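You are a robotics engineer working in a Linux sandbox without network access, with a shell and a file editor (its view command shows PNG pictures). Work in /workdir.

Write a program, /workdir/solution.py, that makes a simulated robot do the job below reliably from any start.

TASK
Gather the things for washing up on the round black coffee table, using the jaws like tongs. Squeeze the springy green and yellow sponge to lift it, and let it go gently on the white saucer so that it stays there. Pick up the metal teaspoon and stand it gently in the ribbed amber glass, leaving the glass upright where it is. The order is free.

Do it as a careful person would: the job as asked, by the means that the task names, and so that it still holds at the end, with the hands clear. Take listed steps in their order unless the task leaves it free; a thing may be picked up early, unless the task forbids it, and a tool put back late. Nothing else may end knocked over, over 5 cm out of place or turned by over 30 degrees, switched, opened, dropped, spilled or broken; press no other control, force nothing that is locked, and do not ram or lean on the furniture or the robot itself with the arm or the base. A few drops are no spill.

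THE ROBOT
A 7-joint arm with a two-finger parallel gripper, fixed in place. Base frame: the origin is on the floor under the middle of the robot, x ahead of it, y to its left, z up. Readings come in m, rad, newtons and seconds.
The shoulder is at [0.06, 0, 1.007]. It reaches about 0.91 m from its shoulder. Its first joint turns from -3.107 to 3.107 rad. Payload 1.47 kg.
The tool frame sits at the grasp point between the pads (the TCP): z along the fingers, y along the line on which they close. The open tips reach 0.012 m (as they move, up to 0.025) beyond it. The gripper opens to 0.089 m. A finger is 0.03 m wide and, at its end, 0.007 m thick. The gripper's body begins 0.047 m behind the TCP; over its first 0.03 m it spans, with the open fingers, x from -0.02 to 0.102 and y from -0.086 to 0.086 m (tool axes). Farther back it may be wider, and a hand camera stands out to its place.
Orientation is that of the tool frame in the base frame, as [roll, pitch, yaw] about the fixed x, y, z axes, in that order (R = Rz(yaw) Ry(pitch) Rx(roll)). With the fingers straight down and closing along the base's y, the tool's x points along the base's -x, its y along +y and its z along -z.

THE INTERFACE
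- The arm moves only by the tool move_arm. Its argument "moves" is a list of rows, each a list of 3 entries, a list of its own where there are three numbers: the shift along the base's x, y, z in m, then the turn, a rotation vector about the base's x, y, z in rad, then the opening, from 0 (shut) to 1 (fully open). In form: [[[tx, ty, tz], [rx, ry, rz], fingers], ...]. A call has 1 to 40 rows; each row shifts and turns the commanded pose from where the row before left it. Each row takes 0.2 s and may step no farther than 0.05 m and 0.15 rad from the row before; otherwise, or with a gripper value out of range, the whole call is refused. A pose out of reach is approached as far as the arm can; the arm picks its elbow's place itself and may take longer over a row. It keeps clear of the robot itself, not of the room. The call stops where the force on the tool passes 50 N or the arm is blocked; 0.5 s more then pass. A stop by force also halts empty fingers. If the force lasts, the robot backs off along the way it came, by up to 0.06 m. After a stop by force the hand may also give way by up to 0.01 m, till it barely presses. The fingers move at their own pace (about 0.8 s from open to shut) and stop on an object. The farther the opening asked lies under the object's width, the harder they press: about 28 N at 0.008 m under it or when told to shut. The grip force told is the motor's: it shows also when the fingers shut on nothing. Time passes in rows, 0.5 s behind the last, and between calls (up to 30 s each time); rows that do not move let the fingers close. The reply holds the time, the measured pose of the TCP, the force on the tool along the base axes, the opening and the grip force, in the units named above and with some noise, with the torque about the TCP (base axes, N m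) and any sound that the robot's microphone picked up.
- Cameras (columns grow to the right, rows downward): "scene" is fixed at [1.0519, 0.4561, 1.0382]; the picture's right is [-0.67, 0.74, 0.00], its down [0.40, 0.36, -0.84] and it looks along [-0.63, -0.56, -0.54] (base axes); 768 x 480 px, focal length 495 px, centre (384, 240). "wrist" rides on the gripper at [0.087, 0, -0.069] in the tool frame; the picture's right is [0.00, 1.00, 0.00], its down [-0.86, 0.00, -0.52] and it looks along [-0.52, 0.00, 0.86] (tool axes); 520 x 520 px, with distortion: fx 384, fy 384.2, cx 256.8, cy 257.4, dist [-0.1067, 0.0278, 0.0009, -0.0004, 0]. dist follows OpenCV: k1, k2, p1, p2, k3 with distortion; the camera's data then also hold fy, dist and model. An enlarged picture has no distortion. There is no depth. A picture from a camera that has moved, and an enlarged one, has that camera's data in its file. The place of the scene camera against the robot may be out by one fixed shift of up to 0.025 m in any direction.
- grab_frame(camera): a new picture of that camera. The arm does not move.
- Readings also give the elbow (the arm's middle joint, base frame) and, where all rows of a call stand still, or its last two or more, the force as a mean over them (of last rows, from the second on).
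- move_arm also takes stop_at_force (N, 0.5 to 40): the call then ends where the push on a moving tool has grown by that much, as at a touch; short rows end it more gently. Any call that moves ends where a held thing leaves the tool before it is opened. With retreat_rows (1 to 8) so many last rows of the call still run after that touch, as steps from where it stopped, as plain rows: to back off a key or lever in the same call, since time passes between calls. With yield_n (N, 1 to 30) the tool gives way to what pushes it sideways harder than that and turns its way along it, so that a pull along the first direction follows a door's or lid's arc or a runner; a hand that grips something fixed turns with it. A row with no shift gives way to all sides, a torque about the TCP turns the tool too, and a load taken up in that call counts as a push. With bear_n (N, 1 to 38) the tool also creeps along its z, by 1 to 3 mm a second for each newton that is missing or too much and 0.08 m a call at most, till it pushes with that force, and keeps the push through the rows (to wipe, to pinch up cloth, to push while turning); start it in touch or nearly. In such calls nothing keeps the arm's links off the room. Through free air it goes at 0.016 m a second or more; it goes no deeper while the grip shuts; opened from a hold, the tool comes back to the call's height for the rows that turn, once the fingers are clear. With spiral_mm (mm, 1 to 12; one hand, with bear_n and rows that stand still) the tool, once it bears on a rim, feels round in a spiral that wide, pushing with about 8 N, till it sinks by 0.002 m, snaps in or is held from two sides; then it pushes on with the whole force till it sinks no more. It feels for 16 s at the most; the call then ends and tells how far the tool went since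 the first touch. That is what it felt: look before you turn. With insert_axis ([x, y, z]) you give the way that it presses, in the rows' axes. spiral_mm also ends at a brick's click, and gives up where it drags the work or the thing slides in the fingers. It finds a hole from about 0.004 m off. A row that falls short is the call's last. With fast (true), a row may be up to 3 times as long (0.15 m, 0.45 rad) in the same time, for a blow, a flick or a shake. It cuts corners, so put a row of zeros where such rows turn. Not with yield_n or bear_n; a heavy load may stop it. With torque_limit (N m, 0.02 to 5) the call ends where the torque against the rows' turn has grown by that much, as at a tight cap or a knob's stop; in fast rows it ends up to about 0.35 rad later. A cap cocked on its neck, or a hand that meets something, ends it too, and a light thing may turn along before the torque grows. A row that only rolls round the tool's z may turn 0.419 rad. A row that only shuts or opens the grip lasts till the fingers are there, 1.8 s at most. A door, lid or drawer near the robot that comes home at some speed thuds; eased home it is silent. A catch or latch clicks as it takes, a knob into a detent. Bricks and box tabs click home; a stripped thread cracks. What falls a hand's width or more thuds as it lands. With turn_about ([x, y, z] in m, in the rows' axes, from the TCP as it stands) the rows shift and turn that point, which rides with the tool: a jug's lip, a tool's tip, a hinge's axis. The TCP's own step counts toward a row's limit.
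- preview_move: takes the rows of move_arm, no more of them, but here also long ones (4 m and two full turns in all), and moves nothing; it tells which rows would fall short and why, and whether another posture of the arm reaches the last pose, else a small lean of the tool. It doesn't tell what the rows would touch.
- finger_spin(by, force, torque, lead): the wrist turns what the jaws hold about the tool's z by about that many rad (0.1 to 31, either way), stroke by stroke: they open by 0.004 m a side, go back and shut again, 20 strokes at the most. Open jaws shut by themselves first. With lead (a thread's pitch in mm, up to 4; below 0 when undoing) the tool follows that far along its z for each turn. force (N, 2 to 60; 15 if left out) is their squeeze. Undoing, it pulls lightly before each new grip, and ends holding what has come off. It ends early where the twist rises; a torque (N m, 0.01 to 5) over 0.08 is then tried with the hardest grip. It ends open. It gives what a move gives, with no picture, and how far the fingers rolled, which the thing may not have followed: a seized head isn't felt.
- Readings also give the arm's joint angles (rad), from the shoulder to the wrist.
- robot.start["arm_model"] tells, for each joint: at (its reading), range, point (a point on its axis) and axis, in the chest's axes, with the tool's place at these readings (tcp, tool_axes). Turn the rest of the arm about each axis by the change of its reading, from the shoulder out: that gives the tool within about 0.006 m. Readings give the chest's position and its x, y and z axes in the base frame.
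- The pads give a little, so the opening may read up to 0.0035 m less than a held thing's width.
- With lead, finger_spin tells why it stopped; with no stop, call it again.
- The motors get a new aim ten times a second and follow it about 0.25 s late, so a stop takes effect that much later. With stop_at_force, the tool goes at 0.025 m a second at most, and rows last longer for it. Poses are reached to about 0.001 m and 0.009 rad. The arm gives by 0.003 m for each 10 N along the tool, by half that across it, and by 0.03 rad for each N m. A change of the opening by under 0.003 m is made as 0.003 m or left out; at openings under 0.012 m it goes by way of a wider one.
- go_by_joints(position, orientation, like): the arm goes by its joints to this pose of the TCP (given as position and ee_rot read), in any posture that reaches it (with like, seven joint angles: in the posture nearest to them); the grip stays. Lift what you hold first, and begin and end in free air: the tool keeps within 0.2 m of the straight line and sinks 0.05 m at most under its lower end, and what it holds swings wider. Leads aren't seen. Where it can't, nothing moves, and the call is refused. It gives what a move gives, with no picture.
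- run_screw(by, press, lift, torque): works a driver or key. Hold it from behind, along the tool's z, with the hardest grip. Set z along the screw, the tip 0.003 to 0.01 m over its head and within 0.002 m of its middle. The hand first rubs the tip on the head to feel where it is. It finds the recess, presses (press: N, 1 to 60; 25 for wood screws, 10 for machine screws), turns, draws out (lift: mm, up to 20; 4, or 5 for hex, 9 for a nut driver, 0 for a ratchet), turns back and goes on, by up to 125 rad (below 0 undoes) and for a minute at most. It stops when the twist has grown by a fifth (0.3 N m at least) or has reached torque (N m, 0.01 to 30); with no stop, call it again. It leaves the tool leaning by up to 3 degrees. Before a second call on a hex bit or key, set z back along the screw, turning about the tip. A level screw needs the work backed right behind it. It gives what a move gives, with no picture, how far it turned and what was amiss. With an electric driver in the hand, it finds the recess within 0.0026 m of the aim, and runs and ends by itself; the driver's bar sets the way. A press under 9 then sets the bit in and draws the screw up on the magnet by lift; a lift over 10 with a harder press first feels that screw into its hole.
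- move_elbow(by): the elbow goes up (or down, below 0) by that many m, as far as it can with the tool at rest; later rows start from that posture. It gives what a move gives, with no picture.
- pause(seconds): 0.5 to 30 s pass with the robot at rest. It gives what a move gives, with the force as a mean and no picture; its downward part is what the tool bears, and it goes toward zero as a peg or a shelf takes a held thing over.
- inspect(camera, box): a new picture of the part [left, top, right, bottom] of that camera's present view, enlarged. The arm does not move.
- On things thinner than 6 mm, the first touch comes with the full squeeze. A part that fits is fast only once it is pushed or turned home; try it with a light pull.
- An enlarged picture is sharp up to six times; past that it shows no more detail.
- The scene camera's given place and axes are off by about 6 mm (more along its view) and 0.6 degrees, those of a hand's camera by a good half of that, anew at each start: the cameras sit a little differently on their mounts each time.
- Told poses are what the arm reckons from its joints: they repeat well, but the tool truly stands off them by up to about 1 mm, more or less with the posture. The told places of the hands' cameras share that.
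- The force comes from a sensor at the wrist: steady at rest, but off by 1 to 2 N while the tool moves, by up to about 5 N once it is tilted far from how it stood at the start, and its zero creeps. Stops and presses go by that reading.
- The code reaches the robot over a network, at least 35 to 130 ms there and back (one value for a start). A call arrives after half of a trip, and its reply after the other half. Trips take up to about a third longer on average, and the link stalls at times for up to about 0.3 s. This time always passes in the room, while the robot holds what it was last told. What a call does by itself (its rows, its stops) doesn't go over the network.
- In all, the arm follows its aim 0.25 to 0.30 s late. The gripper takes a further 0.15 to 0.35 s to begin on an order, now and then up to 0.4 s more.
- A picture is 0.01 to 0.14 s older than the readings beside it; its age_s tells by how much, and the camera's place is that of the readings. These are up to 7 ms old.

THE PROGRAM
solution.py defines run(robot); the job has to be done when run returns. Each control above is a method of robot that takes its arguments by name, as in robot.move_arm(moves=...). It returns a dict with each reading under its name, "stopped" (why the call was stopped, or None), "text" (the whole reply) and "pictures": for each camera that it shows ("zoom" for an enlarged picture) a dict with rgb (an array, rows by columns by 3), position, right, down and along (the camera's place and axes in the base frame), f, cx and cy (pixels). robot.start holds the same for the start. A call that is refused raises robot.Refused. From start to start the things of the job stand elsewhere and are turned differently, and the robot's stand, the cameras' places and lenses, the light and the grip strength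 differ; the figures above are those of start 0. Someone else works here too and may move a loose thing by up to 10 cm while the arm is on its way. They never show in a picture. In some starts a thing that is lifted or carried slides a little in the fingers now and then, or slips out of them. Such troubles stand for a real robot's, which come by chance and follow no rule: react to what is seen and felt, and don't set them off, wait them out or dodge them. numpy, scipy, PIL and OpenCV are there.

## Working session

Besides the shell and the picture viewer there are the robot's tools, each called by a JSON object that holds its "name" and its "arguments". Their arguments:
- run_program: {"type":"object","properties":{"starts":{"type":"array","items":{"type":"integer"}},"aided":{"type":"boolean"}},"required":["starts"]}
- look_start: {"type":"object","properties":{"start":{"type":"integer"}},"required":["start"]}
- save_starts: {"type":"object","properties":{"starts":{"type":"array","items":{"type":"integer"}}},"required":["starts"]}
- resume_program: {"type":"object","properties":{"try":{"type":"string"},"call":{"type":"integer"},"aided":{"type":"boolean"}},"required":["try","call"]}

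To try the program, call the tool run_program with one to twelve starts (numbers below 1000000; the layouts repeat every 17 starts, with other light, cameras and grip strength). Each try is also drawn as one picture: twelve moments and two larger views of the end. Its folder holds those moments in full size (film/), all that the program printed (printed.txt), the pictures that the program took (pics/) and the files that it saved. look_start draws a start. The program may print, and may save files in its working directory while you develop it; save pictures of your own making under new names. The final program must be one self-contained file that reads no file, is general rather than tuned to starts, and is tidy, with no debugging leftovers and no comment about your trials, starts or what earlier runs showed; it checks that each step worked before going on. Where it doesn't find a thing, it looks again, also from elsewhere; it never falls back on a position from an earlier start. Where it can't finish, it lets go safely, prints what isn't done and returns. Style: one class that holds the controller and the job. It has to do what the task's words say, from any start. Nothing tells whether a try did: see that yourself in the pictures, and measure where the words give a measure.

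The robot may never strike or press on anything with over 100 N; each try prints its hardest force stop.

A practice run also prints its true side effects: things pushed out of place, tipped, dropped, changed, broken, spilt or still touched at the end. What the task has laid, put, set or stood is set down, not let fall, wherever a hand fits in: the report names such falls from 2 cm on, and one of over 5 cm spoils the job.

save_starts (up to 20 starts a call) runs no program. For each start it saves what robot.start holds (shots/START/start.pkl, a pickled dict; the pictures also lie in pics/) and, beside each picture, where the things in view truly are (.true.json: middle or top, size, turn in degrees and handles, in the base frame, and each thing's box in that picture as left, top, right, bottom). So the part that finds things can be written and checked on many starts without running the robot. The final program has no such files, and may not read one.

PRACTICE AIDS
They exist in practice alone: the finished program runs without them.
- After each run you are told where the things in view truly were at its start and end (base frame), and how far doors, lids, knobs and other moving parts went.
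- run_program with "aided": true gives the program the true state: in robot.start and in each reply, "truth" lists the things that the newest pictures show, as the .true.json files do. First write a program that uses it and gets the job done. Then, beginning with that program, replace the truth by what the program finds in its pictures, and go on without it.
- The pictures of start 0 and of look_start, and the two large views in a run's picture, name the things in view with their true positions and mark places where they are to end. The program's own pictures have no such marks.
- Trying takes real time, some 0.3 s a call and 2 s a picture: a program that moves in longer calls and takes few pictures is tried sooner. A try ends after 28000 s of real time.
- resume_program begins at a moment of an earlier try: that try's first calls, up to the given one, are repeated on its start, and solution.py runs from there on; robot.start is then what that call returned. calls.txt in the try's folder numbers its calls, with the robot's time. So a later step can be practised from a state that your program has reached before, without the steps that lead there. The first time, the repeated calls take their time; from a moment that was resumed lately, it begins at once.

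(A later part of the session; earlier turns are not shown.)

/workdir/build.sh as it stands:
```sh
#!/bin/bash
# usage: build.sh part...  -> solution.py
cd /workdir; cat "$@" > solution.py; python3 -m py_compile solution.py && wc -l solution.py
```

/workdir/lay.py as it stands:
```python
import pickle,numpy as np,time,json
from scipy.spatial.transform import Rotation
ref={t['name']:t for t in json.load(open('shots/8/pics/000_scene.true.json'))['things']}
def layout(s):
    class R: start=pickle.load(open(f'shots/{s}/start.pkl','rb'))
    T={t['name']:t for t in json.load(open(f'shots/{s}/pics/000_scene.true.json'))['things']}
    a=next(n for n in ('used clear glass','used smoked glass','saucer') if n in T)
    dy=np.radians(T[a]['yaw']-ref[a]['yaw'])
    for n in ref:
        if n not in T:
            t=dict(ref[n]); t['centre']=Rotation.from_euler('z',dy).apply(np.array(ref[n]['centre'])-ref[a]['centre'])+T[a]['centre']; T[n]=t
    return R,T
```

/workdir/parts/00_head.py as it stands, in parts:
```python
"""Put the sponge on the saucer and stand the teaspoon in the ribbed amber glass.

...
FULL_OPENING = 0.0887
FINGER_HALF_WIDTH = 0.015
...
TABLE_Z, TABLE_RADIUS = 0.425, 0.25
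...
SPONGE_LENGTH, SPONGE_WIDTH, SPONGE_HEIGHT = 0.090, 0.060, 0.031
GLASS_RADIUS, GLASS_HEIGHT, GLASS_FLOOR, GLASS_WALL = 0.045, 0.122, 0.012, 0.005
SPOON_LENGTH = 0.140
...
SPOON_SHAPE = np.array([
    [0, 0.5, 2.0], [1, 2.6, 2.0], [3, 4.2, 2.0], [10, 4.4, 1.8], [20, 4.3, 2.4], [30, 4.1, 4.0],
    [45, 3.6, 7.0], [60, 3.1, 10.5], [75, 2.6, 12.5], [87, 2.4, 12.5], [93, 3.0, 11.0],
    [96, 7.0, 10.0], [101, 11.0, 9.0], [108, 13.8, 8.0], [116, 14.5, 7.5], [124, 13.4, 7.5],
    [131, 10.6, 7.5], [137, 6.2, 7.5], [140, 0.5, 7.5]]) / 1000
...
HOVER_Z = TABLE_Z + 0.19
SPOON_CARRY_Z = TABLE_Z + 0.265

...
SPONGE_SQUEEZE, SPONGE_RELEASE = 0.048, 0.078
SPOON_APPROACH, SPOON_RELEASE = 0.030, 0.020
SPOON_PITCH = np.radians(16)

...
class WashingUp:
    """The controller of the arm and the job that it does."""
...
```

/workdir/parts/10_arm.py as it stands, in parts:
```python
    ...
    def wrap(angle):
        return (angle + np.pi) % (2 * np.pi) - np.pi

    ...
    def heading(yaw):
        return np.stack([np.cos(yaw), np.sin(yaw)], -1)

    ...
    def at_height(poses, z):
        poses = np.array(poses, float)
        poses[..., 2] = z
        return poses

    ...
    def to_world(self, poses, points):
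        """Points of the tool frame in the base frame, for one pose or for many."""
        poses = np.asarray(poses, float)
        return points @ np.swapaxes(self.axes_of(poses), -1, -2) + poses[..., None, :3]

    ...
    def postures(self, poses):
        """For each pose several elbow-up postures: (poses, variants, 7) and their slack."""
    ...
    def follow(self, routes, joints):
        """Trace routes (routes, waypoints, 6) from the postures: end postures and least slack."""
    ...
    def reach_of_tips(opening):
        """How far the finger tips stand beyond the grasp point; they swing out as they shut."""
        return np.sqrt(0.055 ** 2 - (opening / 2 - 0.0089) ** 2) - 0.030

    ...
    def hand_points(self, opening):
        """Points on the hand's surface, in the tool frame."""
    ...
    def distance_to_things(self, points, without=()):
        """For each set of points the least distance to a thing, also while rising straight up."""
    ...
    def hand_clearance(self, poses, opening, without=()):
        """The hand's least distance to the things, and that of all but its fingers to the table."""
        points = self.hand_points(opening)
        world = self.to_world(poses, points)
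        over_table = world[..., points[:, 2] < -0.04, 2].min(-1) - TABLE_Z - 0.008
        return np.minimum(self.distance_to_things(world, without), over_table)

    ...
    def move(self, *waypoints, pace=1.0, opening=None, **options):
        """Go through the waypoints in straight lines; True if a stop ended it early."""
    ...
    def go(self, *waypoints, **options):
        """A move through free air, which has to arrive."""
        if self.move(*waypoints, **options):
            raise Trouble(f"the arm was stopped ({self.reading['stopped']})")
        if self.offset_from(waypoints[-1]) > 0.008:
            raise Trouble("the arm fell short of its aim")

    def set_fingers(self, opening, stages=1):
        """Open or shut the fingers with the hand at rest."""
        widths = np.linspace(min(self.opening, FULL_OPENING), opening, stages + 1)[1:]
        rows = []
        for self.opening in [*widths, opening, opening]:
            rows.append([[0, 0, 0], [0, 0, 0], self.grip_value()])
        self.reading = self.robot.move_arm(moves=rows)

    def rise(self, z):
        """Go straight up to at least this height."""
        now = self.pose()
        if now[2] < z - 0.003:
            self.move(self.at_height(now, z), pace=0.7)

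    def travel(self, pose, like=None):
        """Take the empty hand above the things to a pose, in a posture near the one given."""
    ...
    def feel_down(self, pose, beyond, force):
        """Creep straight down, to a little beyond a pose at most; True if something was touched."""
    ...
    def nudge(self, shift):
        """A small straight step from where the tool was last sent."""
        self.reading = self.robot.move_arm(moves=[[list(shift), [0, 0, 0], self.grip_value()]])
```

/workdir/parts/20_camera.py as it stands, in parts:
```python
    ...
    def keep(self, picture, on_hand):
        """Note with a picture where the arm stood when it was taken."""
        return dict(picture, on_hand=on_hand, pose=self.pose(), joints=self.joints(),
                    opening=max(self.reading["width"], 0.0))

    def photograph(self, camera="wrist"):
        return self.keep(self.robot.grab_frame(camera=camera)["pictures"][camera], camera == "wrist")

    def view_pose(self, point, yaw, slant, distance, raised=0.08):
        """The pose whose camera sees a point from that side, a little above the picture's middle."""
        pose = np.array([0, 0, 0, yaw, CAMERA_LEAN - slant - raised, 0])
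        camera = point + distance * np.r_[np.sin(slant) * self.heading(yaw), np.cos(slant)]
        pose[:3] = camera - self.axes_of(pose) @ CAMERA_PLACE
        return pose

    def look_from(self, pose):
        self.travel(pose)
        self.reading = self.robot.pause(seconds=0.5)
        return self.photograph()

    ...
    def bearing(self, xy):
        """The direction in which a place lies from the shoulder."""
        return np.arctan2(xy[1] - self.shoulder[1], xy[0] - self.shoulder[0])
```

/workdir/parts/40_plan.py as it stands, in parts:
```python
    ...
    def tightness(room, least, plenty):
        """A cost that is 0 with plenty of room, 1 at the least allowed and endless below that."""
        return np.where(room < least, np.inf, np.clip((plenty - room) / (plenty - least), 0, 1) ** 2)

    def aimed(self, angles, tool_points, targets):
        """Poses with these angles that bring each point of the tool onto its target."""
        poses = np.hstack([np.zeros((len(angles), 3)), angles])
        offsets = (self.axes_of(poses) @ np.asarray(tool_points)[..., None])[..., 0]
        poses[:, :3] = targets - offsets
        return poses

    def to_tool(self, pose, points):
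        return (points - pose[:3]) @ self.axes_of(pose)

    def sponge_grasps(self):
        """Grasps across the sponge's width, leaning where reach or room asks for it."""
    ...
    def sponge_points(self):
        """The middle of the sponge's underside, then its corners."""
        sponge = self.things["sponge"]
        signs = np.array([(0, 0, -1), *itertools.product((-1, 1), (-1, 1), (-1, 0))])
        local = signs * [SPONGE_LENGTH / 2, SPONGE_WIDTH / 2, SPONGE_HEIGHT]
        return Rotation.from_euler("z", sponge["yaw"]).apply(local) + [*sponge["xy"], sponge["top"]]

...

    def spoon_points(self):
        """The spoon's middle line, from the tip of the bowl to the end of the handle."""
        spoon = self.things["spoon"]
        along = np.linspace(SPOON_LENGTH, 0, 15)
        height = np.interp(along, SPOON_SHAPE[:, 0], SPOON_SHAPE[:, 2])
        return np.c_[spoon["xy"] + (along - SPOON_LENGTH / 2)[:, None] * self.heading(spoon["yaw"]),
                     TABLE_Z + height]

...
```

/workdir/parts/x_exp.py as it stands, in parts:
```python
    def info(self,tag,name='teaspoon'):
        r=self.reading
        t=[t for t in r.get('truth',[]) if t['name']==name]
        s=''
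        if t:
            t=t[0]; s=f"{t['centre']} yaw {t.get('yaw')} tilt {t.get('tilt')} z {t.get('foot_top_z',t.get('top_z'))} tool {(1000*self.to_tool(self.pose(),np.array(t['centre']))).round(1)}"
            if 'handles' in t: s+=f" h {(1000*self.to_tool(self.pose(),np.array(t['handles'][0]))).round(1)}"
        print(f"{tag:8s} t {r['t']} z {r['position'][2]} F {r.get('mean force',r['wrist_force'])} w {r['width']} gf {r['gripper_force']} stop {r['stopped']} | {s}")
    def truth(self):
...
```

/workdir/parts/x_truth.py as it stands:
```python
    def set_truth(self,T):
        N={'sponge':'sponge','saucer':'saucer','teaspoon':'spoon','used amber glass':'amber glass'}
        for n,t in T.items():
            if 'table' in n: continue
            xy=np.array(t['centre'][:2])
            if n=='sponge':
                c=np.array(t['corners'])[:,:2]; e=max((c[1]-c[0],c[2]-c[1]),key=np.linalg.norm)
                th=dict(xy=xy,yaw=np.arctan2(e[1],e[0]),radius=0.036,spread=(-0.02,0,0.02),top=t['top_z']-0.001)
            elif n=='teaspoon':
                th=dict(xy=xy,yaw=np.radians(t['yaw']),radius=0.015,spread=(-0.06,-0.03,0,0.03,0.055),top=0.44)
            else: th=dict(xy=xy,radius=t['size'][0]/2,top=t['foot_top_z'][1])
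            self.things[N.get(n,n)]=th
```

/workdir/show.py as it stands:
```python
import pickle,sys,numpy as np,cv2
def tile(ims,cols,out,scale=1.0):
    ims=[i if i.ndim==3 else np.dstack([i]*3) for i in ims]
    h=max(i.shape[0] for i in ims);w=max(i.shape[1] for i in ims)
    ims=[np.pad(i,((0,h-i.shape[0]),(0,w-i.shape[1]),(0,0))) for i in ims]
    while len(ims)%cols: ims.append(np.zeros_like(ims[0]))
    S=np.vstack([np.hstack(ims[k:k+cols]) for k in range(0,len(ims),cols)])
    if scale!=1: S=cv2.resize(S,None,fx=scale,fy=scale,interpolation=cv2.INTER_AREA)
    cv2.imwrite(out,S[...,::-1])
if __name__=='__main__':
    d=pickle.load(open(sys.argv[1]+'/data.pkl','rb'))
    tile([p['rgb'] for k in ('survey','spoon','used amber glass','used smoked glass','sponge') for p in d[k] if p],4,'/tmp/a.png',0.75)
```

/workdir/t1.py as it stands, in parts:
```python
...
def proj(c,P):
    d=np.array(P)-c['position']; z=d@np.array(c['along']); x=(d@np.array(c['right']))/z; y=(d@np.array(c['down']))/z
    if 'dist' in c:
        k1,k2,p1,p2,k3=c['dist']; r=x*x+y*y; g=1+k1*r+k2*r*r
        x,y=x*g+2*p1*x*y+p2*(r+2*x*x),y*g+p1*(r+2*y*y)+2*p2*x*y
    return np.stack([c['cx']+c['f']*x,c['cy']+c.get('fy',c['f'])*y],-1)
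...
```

View /tmp/a.png

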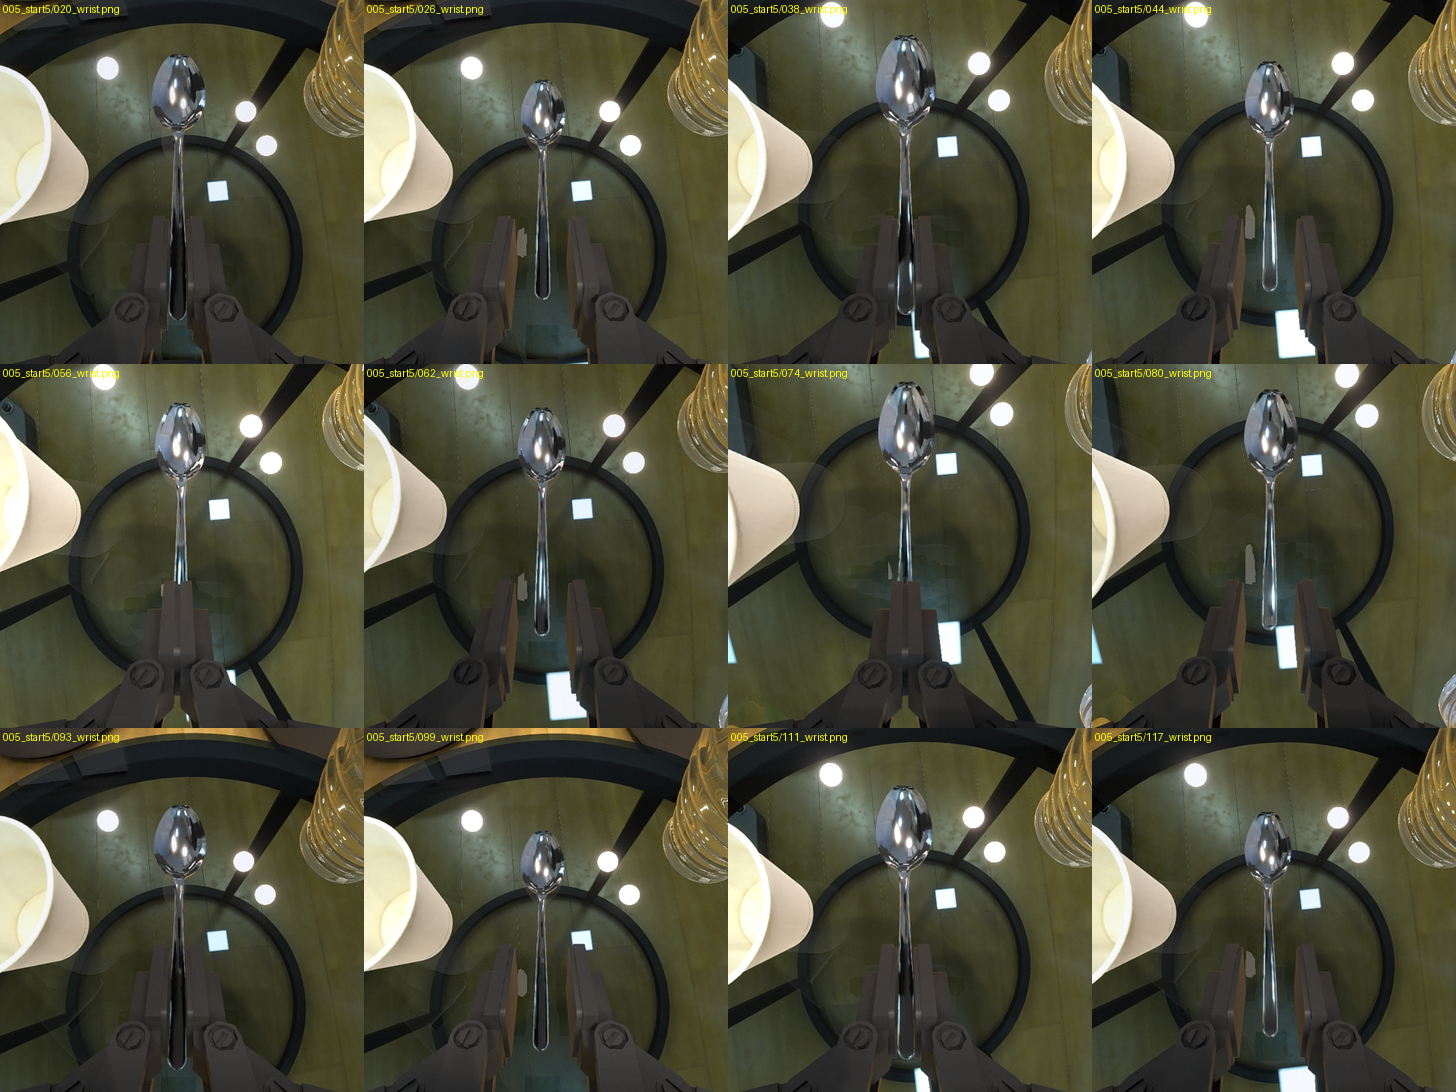

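```bash
cd /workdir; cat > /tmp/k3.py <<'E'
import sys; sys.path.insert(0,'.')
from lay import *
src=''.join(open('parts/'+f).read() for f in ('00_head.py','10_arm.py','20_camera.py','40_plan.py','x_truth.py')); exec(src)
R,T=layout(5); w=WashingUp(R); w.set_truth(T); sp=w.things['spoon']; glass=w.things['amber glass']
for rel in (0.016,):
 for a in (20,25,30,35,40,45,50):
  line=f'{a} '
  for fe in (0.03,0.036,0.042,0.05):
    corner=np.r_[sp['xy']+(fe-0.07)*w.heading(sp['yaw']),TABLE_Z]
    g=w.aimed(np.c_[sp['yaw'],np.radians(a),0],[-0.015,0,0.025],corner)[0]
    load=w.to_tool(g,w.spoon_points()); chord=load[0]-load[-1]
    lean,off=np.array(list(itertools.product(np.radians([5,10,15,20]),(0,0.005,0.01)))).T
    pitch=lean-np.arctan2(chord[0],chord[2]); yaw=0*lean
    tips=np.c_[glass['xy']+off[:,None]*w.heading(yaw),0*off+0.437]
    poses=w.aimed(np.c_[yaw,pitch,0*yaw],load[0],tips)
    hand=w.to_world(poses,w.hand_points(rel))
    aside = np.abs(np.linalg.norm(hand[..., :2] - glass["xy"], axis=2) - GLASS_RADIUS + GLASS_WALL / 2)
    fw = np.hypot(np.maximum(aside - GLASS_WALL / 2, 0), np.maximum(hand[..., 2] - glass["top"], 0)).min(1)
    b=fw.argmax(); line+=f'| {fw[b]*1000:4.1f} l{np.degrees(lean[b]):2.0f} o{off[b]*1000:2.0f} ({fw[7]*1000:4.1f}) '
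  print(line)
E
python3 /tmp/k3.py; python3 - <<'E'
import sys; sys.path.insert(0,'/workdir')
import pickle,numpy as np,cv2
from t1 import proj
log=pickle.load(open('/workdir/runs/003_start0/shape.pkl','rb'))
out=[]
for nm,c,*_ in log[9:12]:
    im=cv2.resize(c['rgb'],None,fx=1.3,fy=1.3)
    if nm=='glass_top':
        for r,z in ((0.045,0.547),(0.04,0.547),(0.02,0.437),(0.03,0.425)):
            a=np.linspace(0,6.3,60); u=proj(c,np.c_[0.605+r*np.cos(a),-0.218+r*np.sin(a),0*a+z])*1.3
            for p in u: cv2.circle(im,tuple(int(x) for x in p),1,(0,255,0),-1)
        out.append(im)
    else:
        v=np.array([0.605,-0.218,0])-c['position']; n=np.array([-v[1],v[0],0]);n/=np.linalg.norm(n)
        a,b=np.meshgrid(np.arange(-0.06,0.06,0.00025),np.arange(0.149,-0.02,-0.00025))
        u=proj(c,np.array([0.605,-0.218,0.425])+a[...,None]*n+b[...,None]*[0,0,1]).astype(np.float32)
        w=cv2.remap(c['rgb'],u[...,0],u[...,1],1)
        for k in range(0,480,40): cv2.line(w,(k,0),(k,700),(0,160,0),1)
        for k in range(596,0,-80): cv2.line(w,(0,k),(480,k),(0,160,0),1)
        out.append(w)
from show import tile
tile(out,3,'/tmp/a.png',0.75)
E
```

```text
20 |  1.3 l20 o 5 ( 0.0) |  1.5 l20 o 5 ( 0.0) |  0.1 l20 o 5 ( 0.0) |  0.0 l 5 o 0 ( 0.0) 
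25 |  4.6 l20 o10 ( 2.5) |  3.0 l20 o 5 ( 0.0) |  1.0 l20 o 5 ( 0.0) |  0.0 l 5 o 0 ( 0.0) 
30 |  5.9 l20 o10 ( 5.1) |  3.8 l20 o10 ( 1.7) |  3.2 l20 o 5 ( 0.0) |  0.1 l20 o 0 ( 0.0) 
35 |  8.7 l15 o 5 ( 8.7) |  7.5 l20 o10 ( 4.2) |  4.6 l20 o 5 ( 0.8) |  2.0 l20 o 5 ( 0.0) 
40 |  9.5 l15 o 5 ( 9.5) |  7.5 l20 o10 ( 7.5) |  7.2 l20 o10 ( 3.9) |  4.1 l20 o 5 ( 0.0) 
45 | 10.4 l15 o10 ( 9.5) |  9.8 l15 o 5 ( 9.8) |  9.1 l20 o10 ( 6.5) |  6.8 l20 o 5 ( 2.4) 
50 | 12.5 l15 o10 ( 9.5) | 10.6 l15 o 5 (10.6) |  9.2 l15 o 5 ( 9.2) |  8.4 l20 o10 ( 5.2) 
```

View /tmp/a.png

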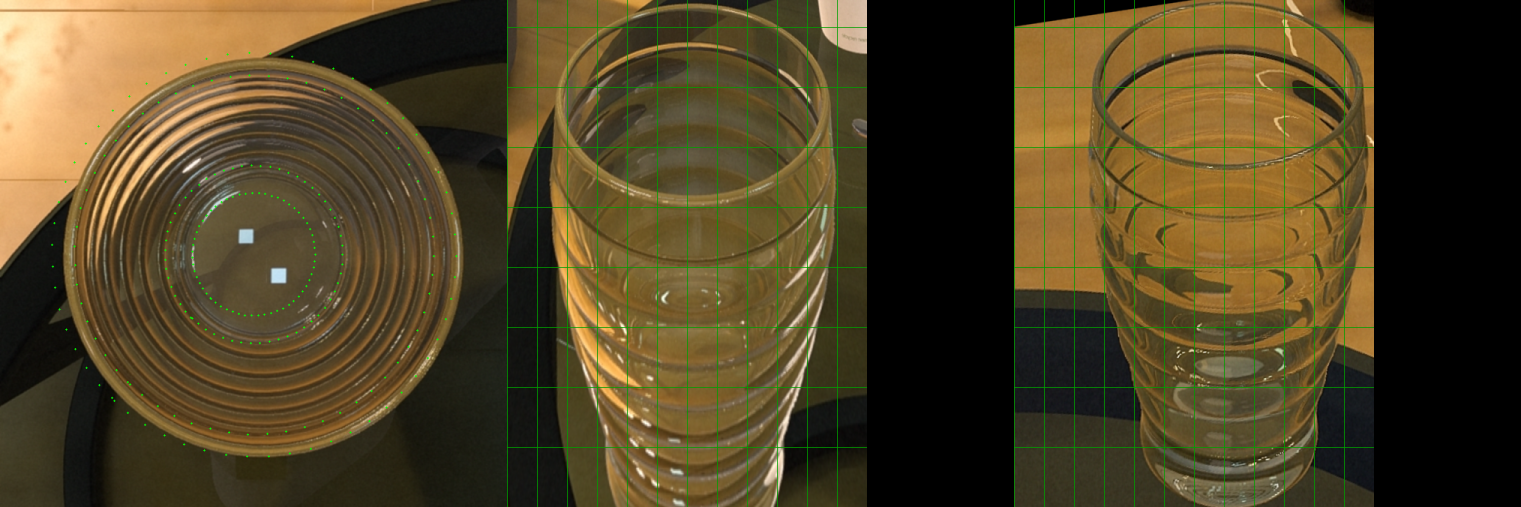

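```bash
cd /workdir; python3 - <<'E'
p='/workdir/parts/40_plan.py'; s=open(p).read()
a=s.index('    def spoon_points(self):')
s=s[:a]+'''    def spoon_points(self, places=None):
        """The spoon's middle line from the bowl's tip to the handle's end, where it lies or at (x, y, yaw)."""
        if places is None:
            places = np.r_[self.things["spoon"]["xy"], self.things["spoon"]["yaw"]]
        along = np.linspace(SPOON_LENGTH, 0, 15)
        xy = places[..., None, :2] + (along - SPOON_LENGTH / 2)[:, None] * self.heading(places[..., None, 2])
        height = TABLE_Z + np.interp(along, SPOON_SHAPE[:, 0], SPOON_SHAPE[:, 2])
        return np.concatenate([xy, np.broadcast_to(height[:, None], xy.shape[:-1] + (1,))], -1)

    def leaning_grasp(self, xy, yaw, pitch, from_end):
        """Poses whose low finger corners touch the table beside the handle, with the bowl under the camera."""
        yaw, pitch, from_end = np.broadcast_arrays(yaw, pitch, from_end)
        corner = np.c_[xy + (from_end - SPOON_LENGTH / 2)[:, None] * self.heading(yaw), np.full(len(yaw), TABLE_Z)]
        return self.aimed(np.c_[yaw, pitch, np.zeros(len(yaw))],
                          [-FINGER_HALF_WIDTH, 0, self.reach_of_tips(SPOON_APPROACH)], corner)

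    def standing_grasps(self):
        """Grasps that leave enough of the spoon free to reach the glass's floor."""
        spoon = self.things["spoon"]
        pitch = SPOON_PITCH + np.radians([0, 5, -5, -10])
        return self.leaning_grasp(spoon["xy"], spoon["yaw"], pitch, SPOON_HOLD), 8 * (pitch - SPOON_PITCH) ** 2

    def standing_placings(self, grasp, load):
        """Poses that stand the held spoon on the glass's floor, leaning toward the rim."""
        glass = self.things["amber glass"]
        chord = load[0] - load[-1]
        lean, aside, short = np.array(list(itertools.product(
            np.radians([11, 14, 17, 20]), (0.002, 0.005, 0.008), (0, 0.004, 0.008, 0.013)))).T
        pitch = lean - np.arctan2(chord[0], chord[2])
        shapes = self.aimed(np.c_[0 * pitch, pitch, 0 * pitch], load[0],
                            np.c_[aside, 0 * aside, TABLE_Z + GLASS_FLOOR + short])
        hand = self.to_world(shapes, self.hand_points(SPOON_RELEASE))
        beside = np.abs(np.linalg.norm(hand[..., :2], axis=2) - GLASS_RADIUS) - GLASS_WALL / 2
        from_wall = np.hypot(np.maximum(beside, 0), np.maximum(hand[..., 2] - glass["top"], 0)).min(1)
        cost = 1.5 * self.tightness(from_wall, 0.005, 0.013) + 150 * short + 4 * (lean - np.radians(19)) ** 2
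        shape = shapes[np.argmin(cost)]
        yaws = np.radians(np.arange(0, 360, 10))
        poses = np.tile(shape, (len(yaws), 1))
        poses[:, :2] = glass["xy"] + shape[0] * self.heading(yaws) + shape[1] * self.heading(yaws + np.pi / 2)
        poses[:, 3] = yaws
        room = self.hand_clearance(poses, SPOON_RELEASE, without=("spoon", "amber glass"))
        return poses, cost.min() + 2 * self.tightness(room, 0.008, 0.04)

    def shifting_grasps(self):
        """Grasps at the raised neck of the spoon, from either side and at many leans."""
        spoon = self.things["spoon"]
        flip, from_end, pitch, roll = np.array(list(itertools.product(
            (0, np.pi), (0.052, 0.063, 0.074), np.radians([0, 10, -10, 20, -20, 30, -30]),
            np.radians([0, 7, -7, 14, -14, 20, -20])))).T
        poses = self.aimed(np.c_[spoon["yaw"] + flip, pitch, roll], [0, 0, self.reach_of_tips(SPOON_APPROACH)],
                           np.c_[spoon["xy"] + (from_end - SPOON_LENGTH / 2)[:, None] * self.heading(spoon["yaw"]),
                                 np.zeros(len(flip))])
        poses[:, 2] += TABLE_Z - self.to_world(poses, self.hand_points(SPOON_APPROACH))[..., 2].min(1)
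        low_corner = from_end - FINGER_HALF_WIDTH * np.sign(pitch) * np.cos(flip)
        handle = np.interp(np.where(pitch == 0, from_end, low_corner), SPOON_SHAPE[:, 0], SPOON_SHAPE[:, 2])
        overlap = handle - 0.023 * np.abs(np.sin(roll))
        return poses, self.tightness(overlap, 0.003, 0.009) + pitch ** 2 + 2.5 * np.abs(roll) + 0.1 * flip

    def free_spots(self):
        """Places (x, y, yaw) on the table where the spoon can well be taken for standing, and their costs."""
        steps = np.arange(-0.18, 0.181, 0.02)
        spots = np.array(list(itertools.product(steps, steps, np.radians(np.arange(0, 360, 15)))))
        spots[:, :2] += self.table
        lines = self.spoon_points(spots)
        inside = TABLE_RADIUS - np.linalg.norm(lines[..., :2] - self.table, axis=2).max(1)
        cost = (self.tightness(inside, 0.03, 0.11)
                + self.tightness(self.distance_to_things(lines, without=("spoon",)), 0.022, 0.045)
                + 2 * np.linalg.norm(spots[:, :2] - self.things["spoon"]["xy"], axis=1))
        spots, cost = spots[np.isfinite(cost)], cost[np.isfinite(cost)]
        grasps = self.leaning_grasp(spots[:, :2], spots[:, 2], SPOON_PITCH, SPOON_HOLD)
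        points = self.hand_points(SPOON_APPROACH)[::3]
        cost += 2 * self.tightness(self.distance_to_things(self.to_world(grasps, points), ("spoon",)), 0.018, 0.045)
        spots, cost, grasps = (part[np.isfinite(cost)] for part in (spots, cost, grasps))
        if len(spots):
            cost += self.tightness(self.postures(grasps)[1].max(1), 0.25, 0.6)
        best = np.argsort(cost)[:120]
        return spots[best], cost[best]

    def shifting_placings(self, spots, grasp, load):
        """Poses that lay the held spoon down at the spots."""
        places, cost = spots
        line = self.to_world(grasp, load)
        yaws = grasp[3] + places[:, 2] - np.arctan2(*(line[0] - line[-1])[1::-1])
        poses = self.aimed(np.c_[yaws, np.tile(grasp[4:], (len(yaws), 1))], load[len(load) // 2],
                           self.spoon_points(places)[:, len(load) // 2])
        room = self.hand_clearance(poses, SPOON_APPROACH, without=("spoon",))
        return poses, cost + 2 * self.tightness(room, 0.008, 0.03)

    def plan_carry(self, name, start, joints, load, placings, heights):
        """The cheapest route (lifted, over the goal, at the goal) that the arm can follow, and its cost."""
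        poses, cost = placings
        good = np.argsort(cost)[:60]
        good = good[np.isfinite(cost[good])]
        if not len(good):
            return None, np.inf
        poses, cost = np.tile(poses[good], (2, 1)), np.tile(cost[good], 2)
        turn = self.wrap(poses[:, 3] - start[3])
        turn[len(good):] -= 2 * np.pi * np.where(turn[len(good):] < 0, -1, 1)
        poses[:, 3] = start[3] + turn
        starts = np.tile(start, (len(poses), 1))
        routes = np.concatenate([
            np.stack([starts, self.at_height(starts, z), self.at_height(poses, z), poses], 1) for z in heights])
        _, slack = self.follow(routes, np.tile(joints, (len(routes), 1)))
        cost = (np.tile(cost + 0.12 * np.abs(turn), len(heights)) + self.tightness(slack, 0.08, 0.45)
                + 4 * (routes[:, 1, 2] - min(heights)))
        carried = np.vstack([self.hand_points(self.carry_opening(name))[::2], load])
        for best in np.argsort(cost)[:np.isfinite(cost).sum()]:
            across = routes[best, 1] + np.linspace(0, 1, 20)[:, None] * (routes[best, 2] - routes[best, 1])
            if self.distance_to_things(self.to_world(across, carried), without=(name,)).min() > 0.015:
                return routes[best, 1:], cost[best]
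        return None, np.inf

    @staticmethod
    def carry_opening(name):
        return SPONGE_SQUEEZE if name == "sponge" else SPOON_RELEASE

    def plan_grasp(self, name, grasps, placings, heights, least_room):
        """The best grasp from which the thing can also be put down, with the arm's posture; or None."""
        poses, cost = grasps
        opening, points = ((FULL_OPENING, self.sponge_points()) if name == "sponge"
                           else (SPOON_APPROACH, self.spoon_points()))
        cost = cost + 2 * self.tightness(self.hand_clearance(poses, opening, without=(name,)), least_room, 0.03)
        joints, slack = self.postures(poses)
        cost = cost[:, None] + self.tightness(slack, 0.08, 0.45) + 0.15 * np.abs(joints[..., 2])
        best, least = None, np.inf
        for tried, flat in enumerate(np.argsort(cost, axis=None)):
            index, variant = np.unravel_index(flat, cost.shape)
            if cost[index, variant] >= least or tried >= (6 if best else 60):
                break
            grasp, posture = poses[index], joints[index, variant]
            load = self.to_tool(grasp, points)
            _, rest = self.plan_carry(name, grasp, posture, load, placings(grasp, load), heights)
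            if cost[index, variant] + rest < least:
                best, least = (grasp, posture), cost[index, variant] + rest
        return best

'''
open(p,'w').write(s)
p='/workdir/parts/00_head.py'; s=open(p).read()
s=s.replace('SPOON_APPROACH, SPOON_RELEASE = 0.030, 0.020','SPOON_APPROACH, SPOON_RELEASE = 0.024, 0.016').replace('SPOON_PITCH = np.radians(16)','SPOON_PITCH, SPOON_HOLD = np.radians(45), 0.038')
s=s.replace('= 0.045, 0.122, 0.012, 0.005','= 0.0432, 0.122, 0.012, 0.004')
s=s.replace('SPOON_CARRY_Z = TABLE_Z + 0.265','SPOON_CARRY_Z = TABLE_Z + 0.275\nSPOON_SHIFT_Z = TABLE_Z + 0.06')
open(p,'w').write(s)
E
cat > /tmp/k.py <<'E'
import sys,functools; sys.path.insert(0,'.')
from lay import *
src=''.join(open('parts/'+f).read() for f in ('00_head.py','10_arm.py','20_camera.py','40_plan.py','x_truth.py')); exec(src)
np.set_printoptions(precision=3,suppress=True,linewidth=200)
def rep(w,tag,name,gr,pl,hs,room):
    t=time.time(); b=w.plan_grasp(name,gr,pl,hs,room)
    if not b: return None
    g,q=b; pts=w.sponge_points() if name=='sponge' else w.spoon_points(); load=w.to_tool(g,pts)
    r,c=w.plan_carry(name,g,q,load,pl(g,load),hs); op=FULL_OPENING if name=='sponge' else SPOON_APPROACH
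    P=w.to_world(r[-1],load)
    print('  ',tag,'g',np.degrees(g[3:]).round(),'room %.3f'%w.hand_clearance(g,op,(name,)),'q4 %.2f q7 %.2f'%(q[3],q[6]),'place',np.degrees(r[-1][3:]).round(),'move %.2f h %.2f'%(np.linalg.norm((r[-1]-g)[:2]),r[0][2]),'z %.3f cost %.2f  %.1fs'%(P[0,2],c,time.time()-t))
    return P
for s in range(17):
    R,T=layout(s); w=WashingUp(R); w.set_truth(T); print(s)
    dy=np.radians(T['used clear glass']['yaw'] if 'used clear glass' in {t['name'] for t in json.load(open(f'shots/{s}/pics/000_scene.true.json'))['things']} else 0)
    w.table=0.5*(w.things['used clear glass']['xy']+w.things['used smoked glass']['xy'])
    d=w.things['used smoked glass']['xy']-w.things['used clear glass']['xy']; d/=np.linalg.norm(d); w.table=w.table-0.0093*d+0.017*np.array([d[1],-d[0]])
    w.things['sponge']['xy']=w.things['saucer']['xy']; w.things['sponge']['top']+=0.012
    if rep(w,'stand','spoon',w.standing_grasps(),w.standing_placings,[SPOON_CARRY_Z],0.01) is None:
        t=time.time(); spots=w.free_spots(); 
        P=rep(w,'shift','spoon',w.shifting_grasps(),functools.partial(w.shifting_placings,spots),[SPOON_SHIFT_Z,HOVER_Z],0.003)
        if P is None: print('   NO SHIFT',spots[1][:3]); continue
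        w.things['spoon'].update(xy=P[7,:2],yaw=np.arctan2(*(P[0]-P[-1])[1::-1]))
        if rep(w,'stand','spoon',w.standing_grasps(),w.standing_placings,[SPOON_CARRY_Z],0.01) is None: print('   NO STAND')
E
python3 /tmp/k.py
```

```text
0
   shift g [135.   0.   0.] room 0.040 q4 1.17 q7 -2.42 place [-75.   0.   0.] move 0.06 h 0.48 z 0.432 cost 0.96  0.8s
   stand g [-75.  45.   0.] room 0.033 q4 1.05 q7 2.44 place [-80. -30.  -0.] move 0.18 h 0.70 z 0.437 cost 0.13  0.2s
1
   shift g [ 37. -30.  14.] room 0.019 q4 1.20 q7 -0.30 place [-45. -30.  14.] move 0.12 h 0.61 z 0.432 cost 2.93  0.6s
   stand g [-45.  45.   0.] room 0.026 q4 1.28 q7 2.65 place [-40. -30.  -0.] move 0.13 h 0.70 z 0.437 cost 0.15  0.3s
2
   shift g [56. 10.  7.] room 0.024 q4 1.54 q7 -1.43 place [105.  10.   7.] move 0.10 h 0.48 z 0.432 cost 0.90  1.0s
   stand g [105.  45.   0.] room 0.036 q4 1.30 q7 -2.42 place [120. -30.  -0.] move 0.29 h 0.70 z 0.437 cost 0.16  0.5s
3
   shift g [-45.   0.   0.] room 0.030 q4 1.23 q7 1.55 place [90.  0.  0.] move 0.15 h 0.48 z 0.432 cost 1.55  0.7s
   stand g [90. 45.  0.] room 0.036 q4 1.70 q7 -2.05 place [170. -30.  -0.] move 0.31 h 0.70 z 0.437 cost 0.29  0.5s
4
   stand g [132.  40.   0.] room 0.011 q4 0.92 q7 -2.57 place [130. -35.  -0.] move 0.18 h 0.70 z 0.437 cost 0.35  0.5s
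5
   stand g [130.  45.   0.] room 0.031 q4 0.87 q7 -2.63 place [130. -30.  -0.] move 0.16 h 0.70 z 0.437 cost 0.15  0.4s
6
   shift g [135.   0.   0.] room 0.027 q4 1.82 q7 -2.01 place [-60.   0.   0.] move 0.03 h 0.61 z 0.432 cost 2.40  0.7s
   stand g [-60.  45.   0.] room 0.023 q4 1.50 q7 2.38 place [-60. -30.  -0.] move 0.19 h 0.70 z 0.437 cost 0.12  0.5s
7
   stand g [-137.   45.    0.] room 0.010 q4 0.99 q7 2.91 place [-140.  -30.   -0.] move 0.14 h 0.70 z 0.437 cost 0.64  0.2s
8
   shift g [135.   0.   0.] room 0.040 q4 1.49 q7 -2.15 place [90.  0.  0.] move 0.13 h 0.48 z 0.432 cost 1.89  0.5s
   stand g [90. 45.  0.] room 0.023 q4 1.29 q7 -2.59 place [ 90. -30.  -0.] move 0.23 h 0.70 z 0.437 cost 0.12  0.4s
9
   shift g [135.   0.   0.] room 0.029 q4 1.22 q7 -2.05 place [90.  0.  0.] move 0.13 h 0.48 z 0.432 cost 1.69  0.6s
   stand g [90. 45.  0.] room 0.029 q4 1.09 q7 -2.43 place [ 90. -30.  -0.] move 0.25 h 0.70 z 0.437 cost 0.12  0.2s
10
   shift g [-180.  -10.    0.] room 0.029 q4 1.53 q7 -2.11 place [-225.  -10.    0.] move 0.13 h 0.48 z 0.432 cost 1.62  1.0s
   stand g [135.  45.   0.] room 0.029 q4 0.95 q7 -2.51 place [130. -30.  -0.] move 0.25 h 0.70 z 0.437 cost 0.13  0.3s
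11
   shift g [ 44. -20.   0.] room 0.024 q4 1.23 q7 -0.36 place [-60. -20.   0.] move 0.09 h 0.61 z 0.432 cost 3.23  0.6s
   stand g [-60.  45.   0.] room 0.033 q4 1.01 q7 2.46 place [-60. -30.  -0.] move 0.17 h 0.70 z 0.437 cost 0.12  0.3s
12
   shift g [-45.   0.   0.] room 0.030 q4 1.45 q7 1.37 place [90.  0.  0.] move 0.15 h 0.48 z 0.432 cost 1.23  1.0s
   stand g [90. 45.  0.] room 0.036 q4 1.58 q7 -2.24 place [140. -30.  -0.] move 0.35 h 0.70 z 0.437 cost 0.23  0.5s
13
   shift g [135.   0.   0.] room 0.040 q4 1.57 q7 -1.67 place [90.  0.  0.] move 0.13 h 0.48 z 0.432 cost 2.43  0.5s
   stand g [90. 45.  0.] room 0.029 q4 1.49 q7 -2.26 place [ 90. -30.  -0.] move 0.25 h 0.70 z 0.437 cost 0.13  0.5s
14
   shift g [-132.    0.    0.] room 0.028 q4 1.07 q7 2.67 place [-45.   0.   0.] move 0.04 h 0.61 z 0.432 cost 2.47  0.5s
   stand g [-45.  45.   0.] room 0.030 q4 0.97 q7 2.36 place [-40. -30.  -0.] move 0.16 h 0.70 z 0.437 cost 0.13  0.2s
15
   shift g [31.  0.  0.] room 0.033 q4 1.41 q7 -0.71 place [45.  0.  0.] move 0.08 h 0.48 z 0.432 cost 1.27  1.0s
   stand g [45. 45.  0.] room 0.036 q4 1.25 q7 -2.55 place [ 50. -30.  -0.] move 0.17 h 0.70 z 0.437 cost 0.13  0.3s
16
   shift g [135.   0.   0.] room 0.040 q4 1.62 q7 -1.98 place [90.  0.  0.] move 0.11 h 0.48 z 0.432 cost 1.95  0.6s
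   stand g [90. 45.  0.] room 0.027 q4 1.57 q7 -2.00 place [ 90. -30.  -0.] move 0.24 h 0.70 z 0.437 cost 0.12  0.5s
```

```bash
cd /workdir; cat > parts/x_aided.py <<'E'
    def sync(self):
        self.reading=self.robot.pause(seconds=0.5); self.set_truth(self.robot.T)
    def shot(self,tag,pose=None,camera='wrist'):
        p=self.look_from(pose) if pose is not None else self.photograph(camera)
        p['truth']=dict(self.robot.T); p['tag']=tag; self.log.append(p); return p
    def close_view(self,tag,point,slant,dist,yaws):
        for a in yaws:
            pose=self.view_pose(point,self.bearing(point)+a,slant,dist)
            if self.postures(pose)[1].max()>0.1: return self.shot(tag,pose)
    def info(self,tag,name):
        r=self.reading; t=self.robot.T[name]
        s=f"{t['centre']} yaw {t.get('yaw')} tilt {t.get('tilt')} z {t.get('foot_top_z',t.get('top_z'))} tool {(1000*self.to_tool(self.pose(),np.array(t['centre']))).round(0)}"
        print(f"{tag:8s} t {r['t']} z {r['position'][2]} F {r.get('mean force',r['wrist_force'])} w {r['width']} gf {r['gripper_force']} stop {str(r['stopped'])[:50]} | {s}")
    def take(self,name,N,grasp,posture):
        op=FULL_OPENING if name=='sponge' else SPOON_APPROACH
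        self.set_fingers(op); self.travel(self.at_height(grasp,HOVER_Z),posture); self.shot('hover '+name); self.shot('hover '+name,camera='scene')
        self.go(grasp+[0,0,0.04,0,0,0],pace=0.7); self.shot('near '+name)
        if name=='sponge':
            self.go(grasp,pace=0.3); self.set_fingers(SPONGE_SQUEEZE,4)
        else:
            self.go(grasp+[0,0,0.004,0,0,0],pace=0.3); self.feel_down(grasp,0.004,2.5); self.nudge([0,0,0.0005]); self.set_fingers(0.0)
        self.info('shut',N)
        load=self.to_tool(self.pose(),self.sponge_points() if name=='sponge' else self.spoon_points())
        self.move(self.pose()+[0,0,0.025,0,0,0],pace=0.3); self.info('lift',N); self.shot('lifted '+name)
        return load
    def carry(self,name,N,grasp,load,placings,heights):
        route,c=self.plan_carry(name,self.pose(),self.joints(),load,placings(grasp,load),heights)
        self.go(route[0],route[1],pace=0.6); self.info('over',N); self.shot('over '+name); self.shot('over '+name,camera='scene')
        self.go(route[2]+[0,0,0.012,0,0,0],pace=0.4); self.shot('low '+name); self.info('low',N)
        self.feel_down(route[2],0.008,1.5); self.info('touch',N); print('   dz',round(self.pose()[2]-route[2][2],4))
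        self.set_fingers(SPONGE_RELEASE if name=='sponge' else SPOON_RELEASE,3); self.info('open',N)
        self.move(self.pose()+[0,0,0.04,0,0,0],pace=0.3); self.shot('left '+name); self.rise(HOVER_Z); self.info('left',N)
    def job(self):
        import functools
        self.log=[]; T=self.robot.T
        p=self.keep(self.robot.start['pictures']['scene'],False); p['truth']=dict(T); p['tag']='scene'; self.log.append(p)
        c=np.mean([T[n]['centre'][:2] for n in ('sponge','used amber glass')],0)*0.7+0.3*np.array(T['teaspoon']['centre'][:2])
        for a in np.radians([150,90,30,-30,-90,-150]):
            self.shot('survey',self.view_pose(np.r_[c,0.46],self.bearing(c)+a,0.3,0.49))
        self.sync()
        a,b=self.things['used clear glass']['xy'],self.things['used smoked glass']['xy']; d=(b-a)/np.linalg.norm(b-a)
        self.table=(a+b)/2-0.0093*d+0.017*np.array([d[1],-d[0]]); print('table',self.table)
        self.close_view('top amber',np.array(T['used amber glass']['centre'])+[0,0,0.061],0.0,0.24,(-1.2,1.2,-2,2,0))
        self.close_view('top smoked',np.array(T['used smoked glass']['centre'])+[0,0,0.061],0.0,0.24,(-1.2,1.2,-2,2,0))
        self.close_view('top spoon',np.array(T['teaspoon']['centre']),0.15,0.30,(-1.2,1.2,-2,2,0))
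        self.sync()
        g,q=self.plan_grasp('sponge',self.sponge_grasps(),self.sponge_placings,[HOVER_Z],0.003)
        load=self.take('sponge','sponge',g,q); self.carry('sponge','sponge',g,load,self.sponge_placings,[HOVER_Z])
        self.sync()
        plan=self.plan_grasp('spoon',self.standing_grasps(),self.standing_placings,[SPOON_CARRY_Z],0.012)
        if not plan:
            pl=functools.partial(self.shifting_placings,self.free_spots())
            g,q=self.plan_grasp('spoon',self.shifting_grasps(),pl,[SPOON_SHIFT_Z,HOVER_Z],0.003)
            load=self.take('spoon','teaspoon',g,q); self.carry('spoon','teaspoon',g,load,pl,[SPOON_SHIFT_Z,HOVER_Z]); self.sync()
            plan=self.plan_grasp('spoon',self.standing_grasps(),self.standing_placings,[SPOON_CARRY_Z],0.012)
        g,q=plan
        load=self.take('spoon','teaspoon',g,q); self.carry('spoon','teaspoon',g,load,self.standing_placings,[SPOON_CARRY_Z])
        self.set_fingers(FULL_OPENING)
        s=np.array(T['used amber glass']['centre'])+[0,0,0.061]
        self.close_view('end amber',s,0.0,0.24,(-1.2,1.2,-2,2,0)); self.close_view('end amber',s,0.4,0.26,(1.2,-1.2,-2,2,0))
        for a in np.radians([120,0,-120]):
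            self.shot('end survey',self.view_pose(np.r_[self.table,0.46],self.bearing(c)+a,0.3,0.49))


class Spy:
    def __init__(self,robot):
        self.r=robot; self.start=robot.start; self.Refused=robot.Refused; self.T={t['name']:t for t in robot.start.get('truth',[])}; self.n=0; self.last=robot.start
    def __getattr__(self,k):
        def f(**a):
            r=getattr(self.r,k)(**a); self.n+=1
            for t in r.get('truth',[]):
                o=self.T.get(t['name'])
                if o and np.linalg.norm(np.subtract(o['centre'],t['centre']))>0.004 and (self.last['gripper_force']<1 and r.get('gripper_force',0)<1 or t['name'] not in ('sponge','teaspoon')):
                    print('!! MOVED',t['name'],o['centre'],'->',t['centre'],'call',self.n,k,'t',r.get('t'),'tcp',self.last['position'],'->',r.get('position'))
                self.T[t['name']]=t
            if 'position' in r: self.last=r
            if 'sound' in r['text'].lower() or 'thud' in r['text']: print('!! SOUND',[l for l in r['text'].split('\n') if 'sound' in l.lower() or 'thud' in l],list(r))
            return r
        return f


def run(robot):
    import pickle,traceback
    np.set_printoptions(suppress=True,precision=4)
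    w=WashingUp(Spy(robot))
    try: w.job()
    except Exception: print(traceback.format_exc()[-500:])
    pickle.dump(dict(log=w.log,table=w.table,start={k:v for k,v in robot.start.items() if k!='pictures'}),open('data.pkl','wb'))
    print('.'*1500)
E
./build.sh parts/00_head.py parts/10_arm.py parts/20_camera.py parts/40_plan.py parts/x_truth.py parts/x_aided.py
```

```text
665 solution.py
```

{"name": "run_program", "arguments": {"starts": [0,1], "aided": true}}

```text
start 0: the program ran to its end; ended at 191 s after 125 calls; force stops 0; side effects: none; picture: runs/006_start0/film.png
truly, at the start (base frame, m): sponge middle [0.698, 0.165, 0.441]; saucer middle [0.512, 0.074, 0.435], turned 45.0 degrees; teaspoon middle [0.653, -0.039, 0.432], turned 135.0 degrees; used amber glass middle [0.605, -0.218, 0.486], turned -144.0 degrees; used clear glass middle [0.506, -0.081, 0.484], turned 45.0 degrees
truly, at the end (base frame, m): sponge middle [0.511, 0.074, 0.452]; saucer middle [0.512, 0.074, 0.435], turned 45.0 degrees; teaspoon middle [0.603, -0.202, 0.501], turned -81.0 degrees; used amber glass middle [0.605, -0.218, 0.486], turned -144.0 degrees; used clear glass middle [0.506, -0.081, 0.484], turned 45.0 degrees; used paper cup middle [0.773, -0.036, 0.464], turned 165.0 degrees; used smoked glass middle [0.776, 0.066, 0.486], turned 45.0 degrees
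 z [0.424, 0.44] tool [13. -0. 44.]
lift     t 140.7 z 0.4788 F [0.2, -0.6, -0.4] w 0.008 gf 28.0 stop None | [0.66, -0.087, 0.457] yaw -75.0 tilt 5 z [0.448, 0.465] tool [13. -0. 44.]
over     t 147.9 z 0.6995 F [-0.1, 0.3, -0.5] w 0.008 gf 27.7 stop None | [0.604, -0.208, 0.655] yaw -79.0 tilt 76 z [0.586, 0.725] tool [13. -0. 44.]
low      t 150.7 z 0.5608 F [0.7, -0.7, 0.4] w 0.008 gf 27.8 stop None | [0.605, -0.208, 0.516] yaw -80.0 tilt 75 z [0.447, 0.586] tool [13.  0. 44.]
touch    t 156.0 z 0.5483 F [0.0, -0.2, 0.3] w 0.008 gf 27.9 stop stopped in row 18: the force on the tool changed b | [0.604, -0.208, 0.504] yaw -80.0 tilt 75 z [0.435, 0.574] tool [12.  0. 44.]
   dz 0.0002
open     t 157.7 z 0.5483 F [0.04, -0.19, 0.34] w 0.016 gf 0.0 stop None | [0.603, -0.202, 0.501] yaw -81.0 tilt 69 z [0.434, 0.569] tool [ 9.  0. 50.]
left     t 160.2 z 0.6143 F [0.3, 0.0, -0.1] w 0.016 gf 0.0 stop None | [0.603, -0.202, 0.501] yaw -81.0 tilt 69 z [0.434, 0.569] tool [ 42.   0. 107.]
.........................................................................................................................................................................................................................................................................................................................................................................................................................................................................................................................................................................................................................................................................................................................................................................................................................................................................................................................................................................................................................................................................................................................................................................................................................................................................................................................................................................................................................................................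...................................................................................................

start 1: the program ran to its end; ended at 108 s after 76 calls; force stops 0; side effects: none; picture: runs/006_start1/film.png
truly, at the start (base frame, m): sponge middle [0.44, 0.387, 0.441]; saucer middle [0.314, 0.45, 0.435], turned 45.0 degrees; teaspoon middle [0.462, 0.155, 0.432], turned 37.0 degrees; used amber glass middle [0.398, 0.218, 0.486], turned -126.0 degrees; used clear glass middle [0.308, 0.295, 0.484], turned 45.0 degrees; used paper cup middle [0.575, 0.34, 0.464], turned 165.0 degrees; used smoked glass middle [0.578, 0.442, 0.486], turned 45.0 degrees
truly, at the end (base frame, m): sponge middle [0.315, 0.45, 0.452]; saucer middle [0.314, 0.45, 0.435], turned 45.0 degrees; teaspoon middle [0.458, 0.156, 0.432], turned 29.0 degrees; used amber glass middle [0.398, 0.218, 0.486], turned -126.0 degrees; used paper cup middle [0.575, 0.34, 0.464], turned 165.0 degrees; used smoked glass middle [0.578, 0.442, 0.486], turned 45.0 degrees; used clear glass middle [0.308, 0.295, 0.484], turned 45.0 degrees; round coffee table middle [0.443, 0.349, 0.212], turned 45.0 degrees
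, -1.5] w 0.0 gf 20.7 stop None | [0.458, 0.156, 0.432] yaw 29.0 tilt 18 z [0.421, 0.444] tool [131. 149. 103.]
low      t 95.3 z 0.4686 F [0.6, -0.6, -1.1] w 0.0 gf 20.9 stop None | [0.458, 0.156, 0.432] yaw 29.0 tilt 18 z [0.421, 0.444] tool [ 58. 119. -20.]
touch    t 101.4 z 0.4537 F [0.3, -0.8, -1.1] w 0.0 gf 20.7 stop stopped in row 21: the force on the tool changed b | [0.458, 0.156, 0.432] yaw 29.0 tilt 18 z [0.421, 0.444] tool [ 52. 115. -33.]
   dz -0.0033
open     t 103.9 z 0.4544 F [0.79, -0.07, 0.97] w 0.0156 gf 0.0 stop None | [0.458, 0.156, 0.432] yaw 29.0 tilt 18 z [0.421, 0.444] tool [ 51. 116. -33.]
left     t 107.2 z 0.615 F [0.7, -0.6, -1.6] w 0.0156 gf 0.0 stop None | [0.458, 0.156, 0.432] yaw 29.0 tilt 18 z [0.421, 0.444] tool [132. 150. 102.]
Traceback (most recent call last):
  File "solution.py", line 662, in run
    try: w.job()
         ~~~~~^^
  File "solution.py", line 632, in job
    g,q=plan
    ^^^
TypeError: cannot unpack non-iterable NoneType object

.........................................................................................................................................................................................................................................................................................................................................................................................................................................................................................................................................................................................................................................................................................................................................................................................................................................................................................................................................................................................................................................................................................................................................................................................................................................................................................................................................................................................................................................................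...................................................................................................
```

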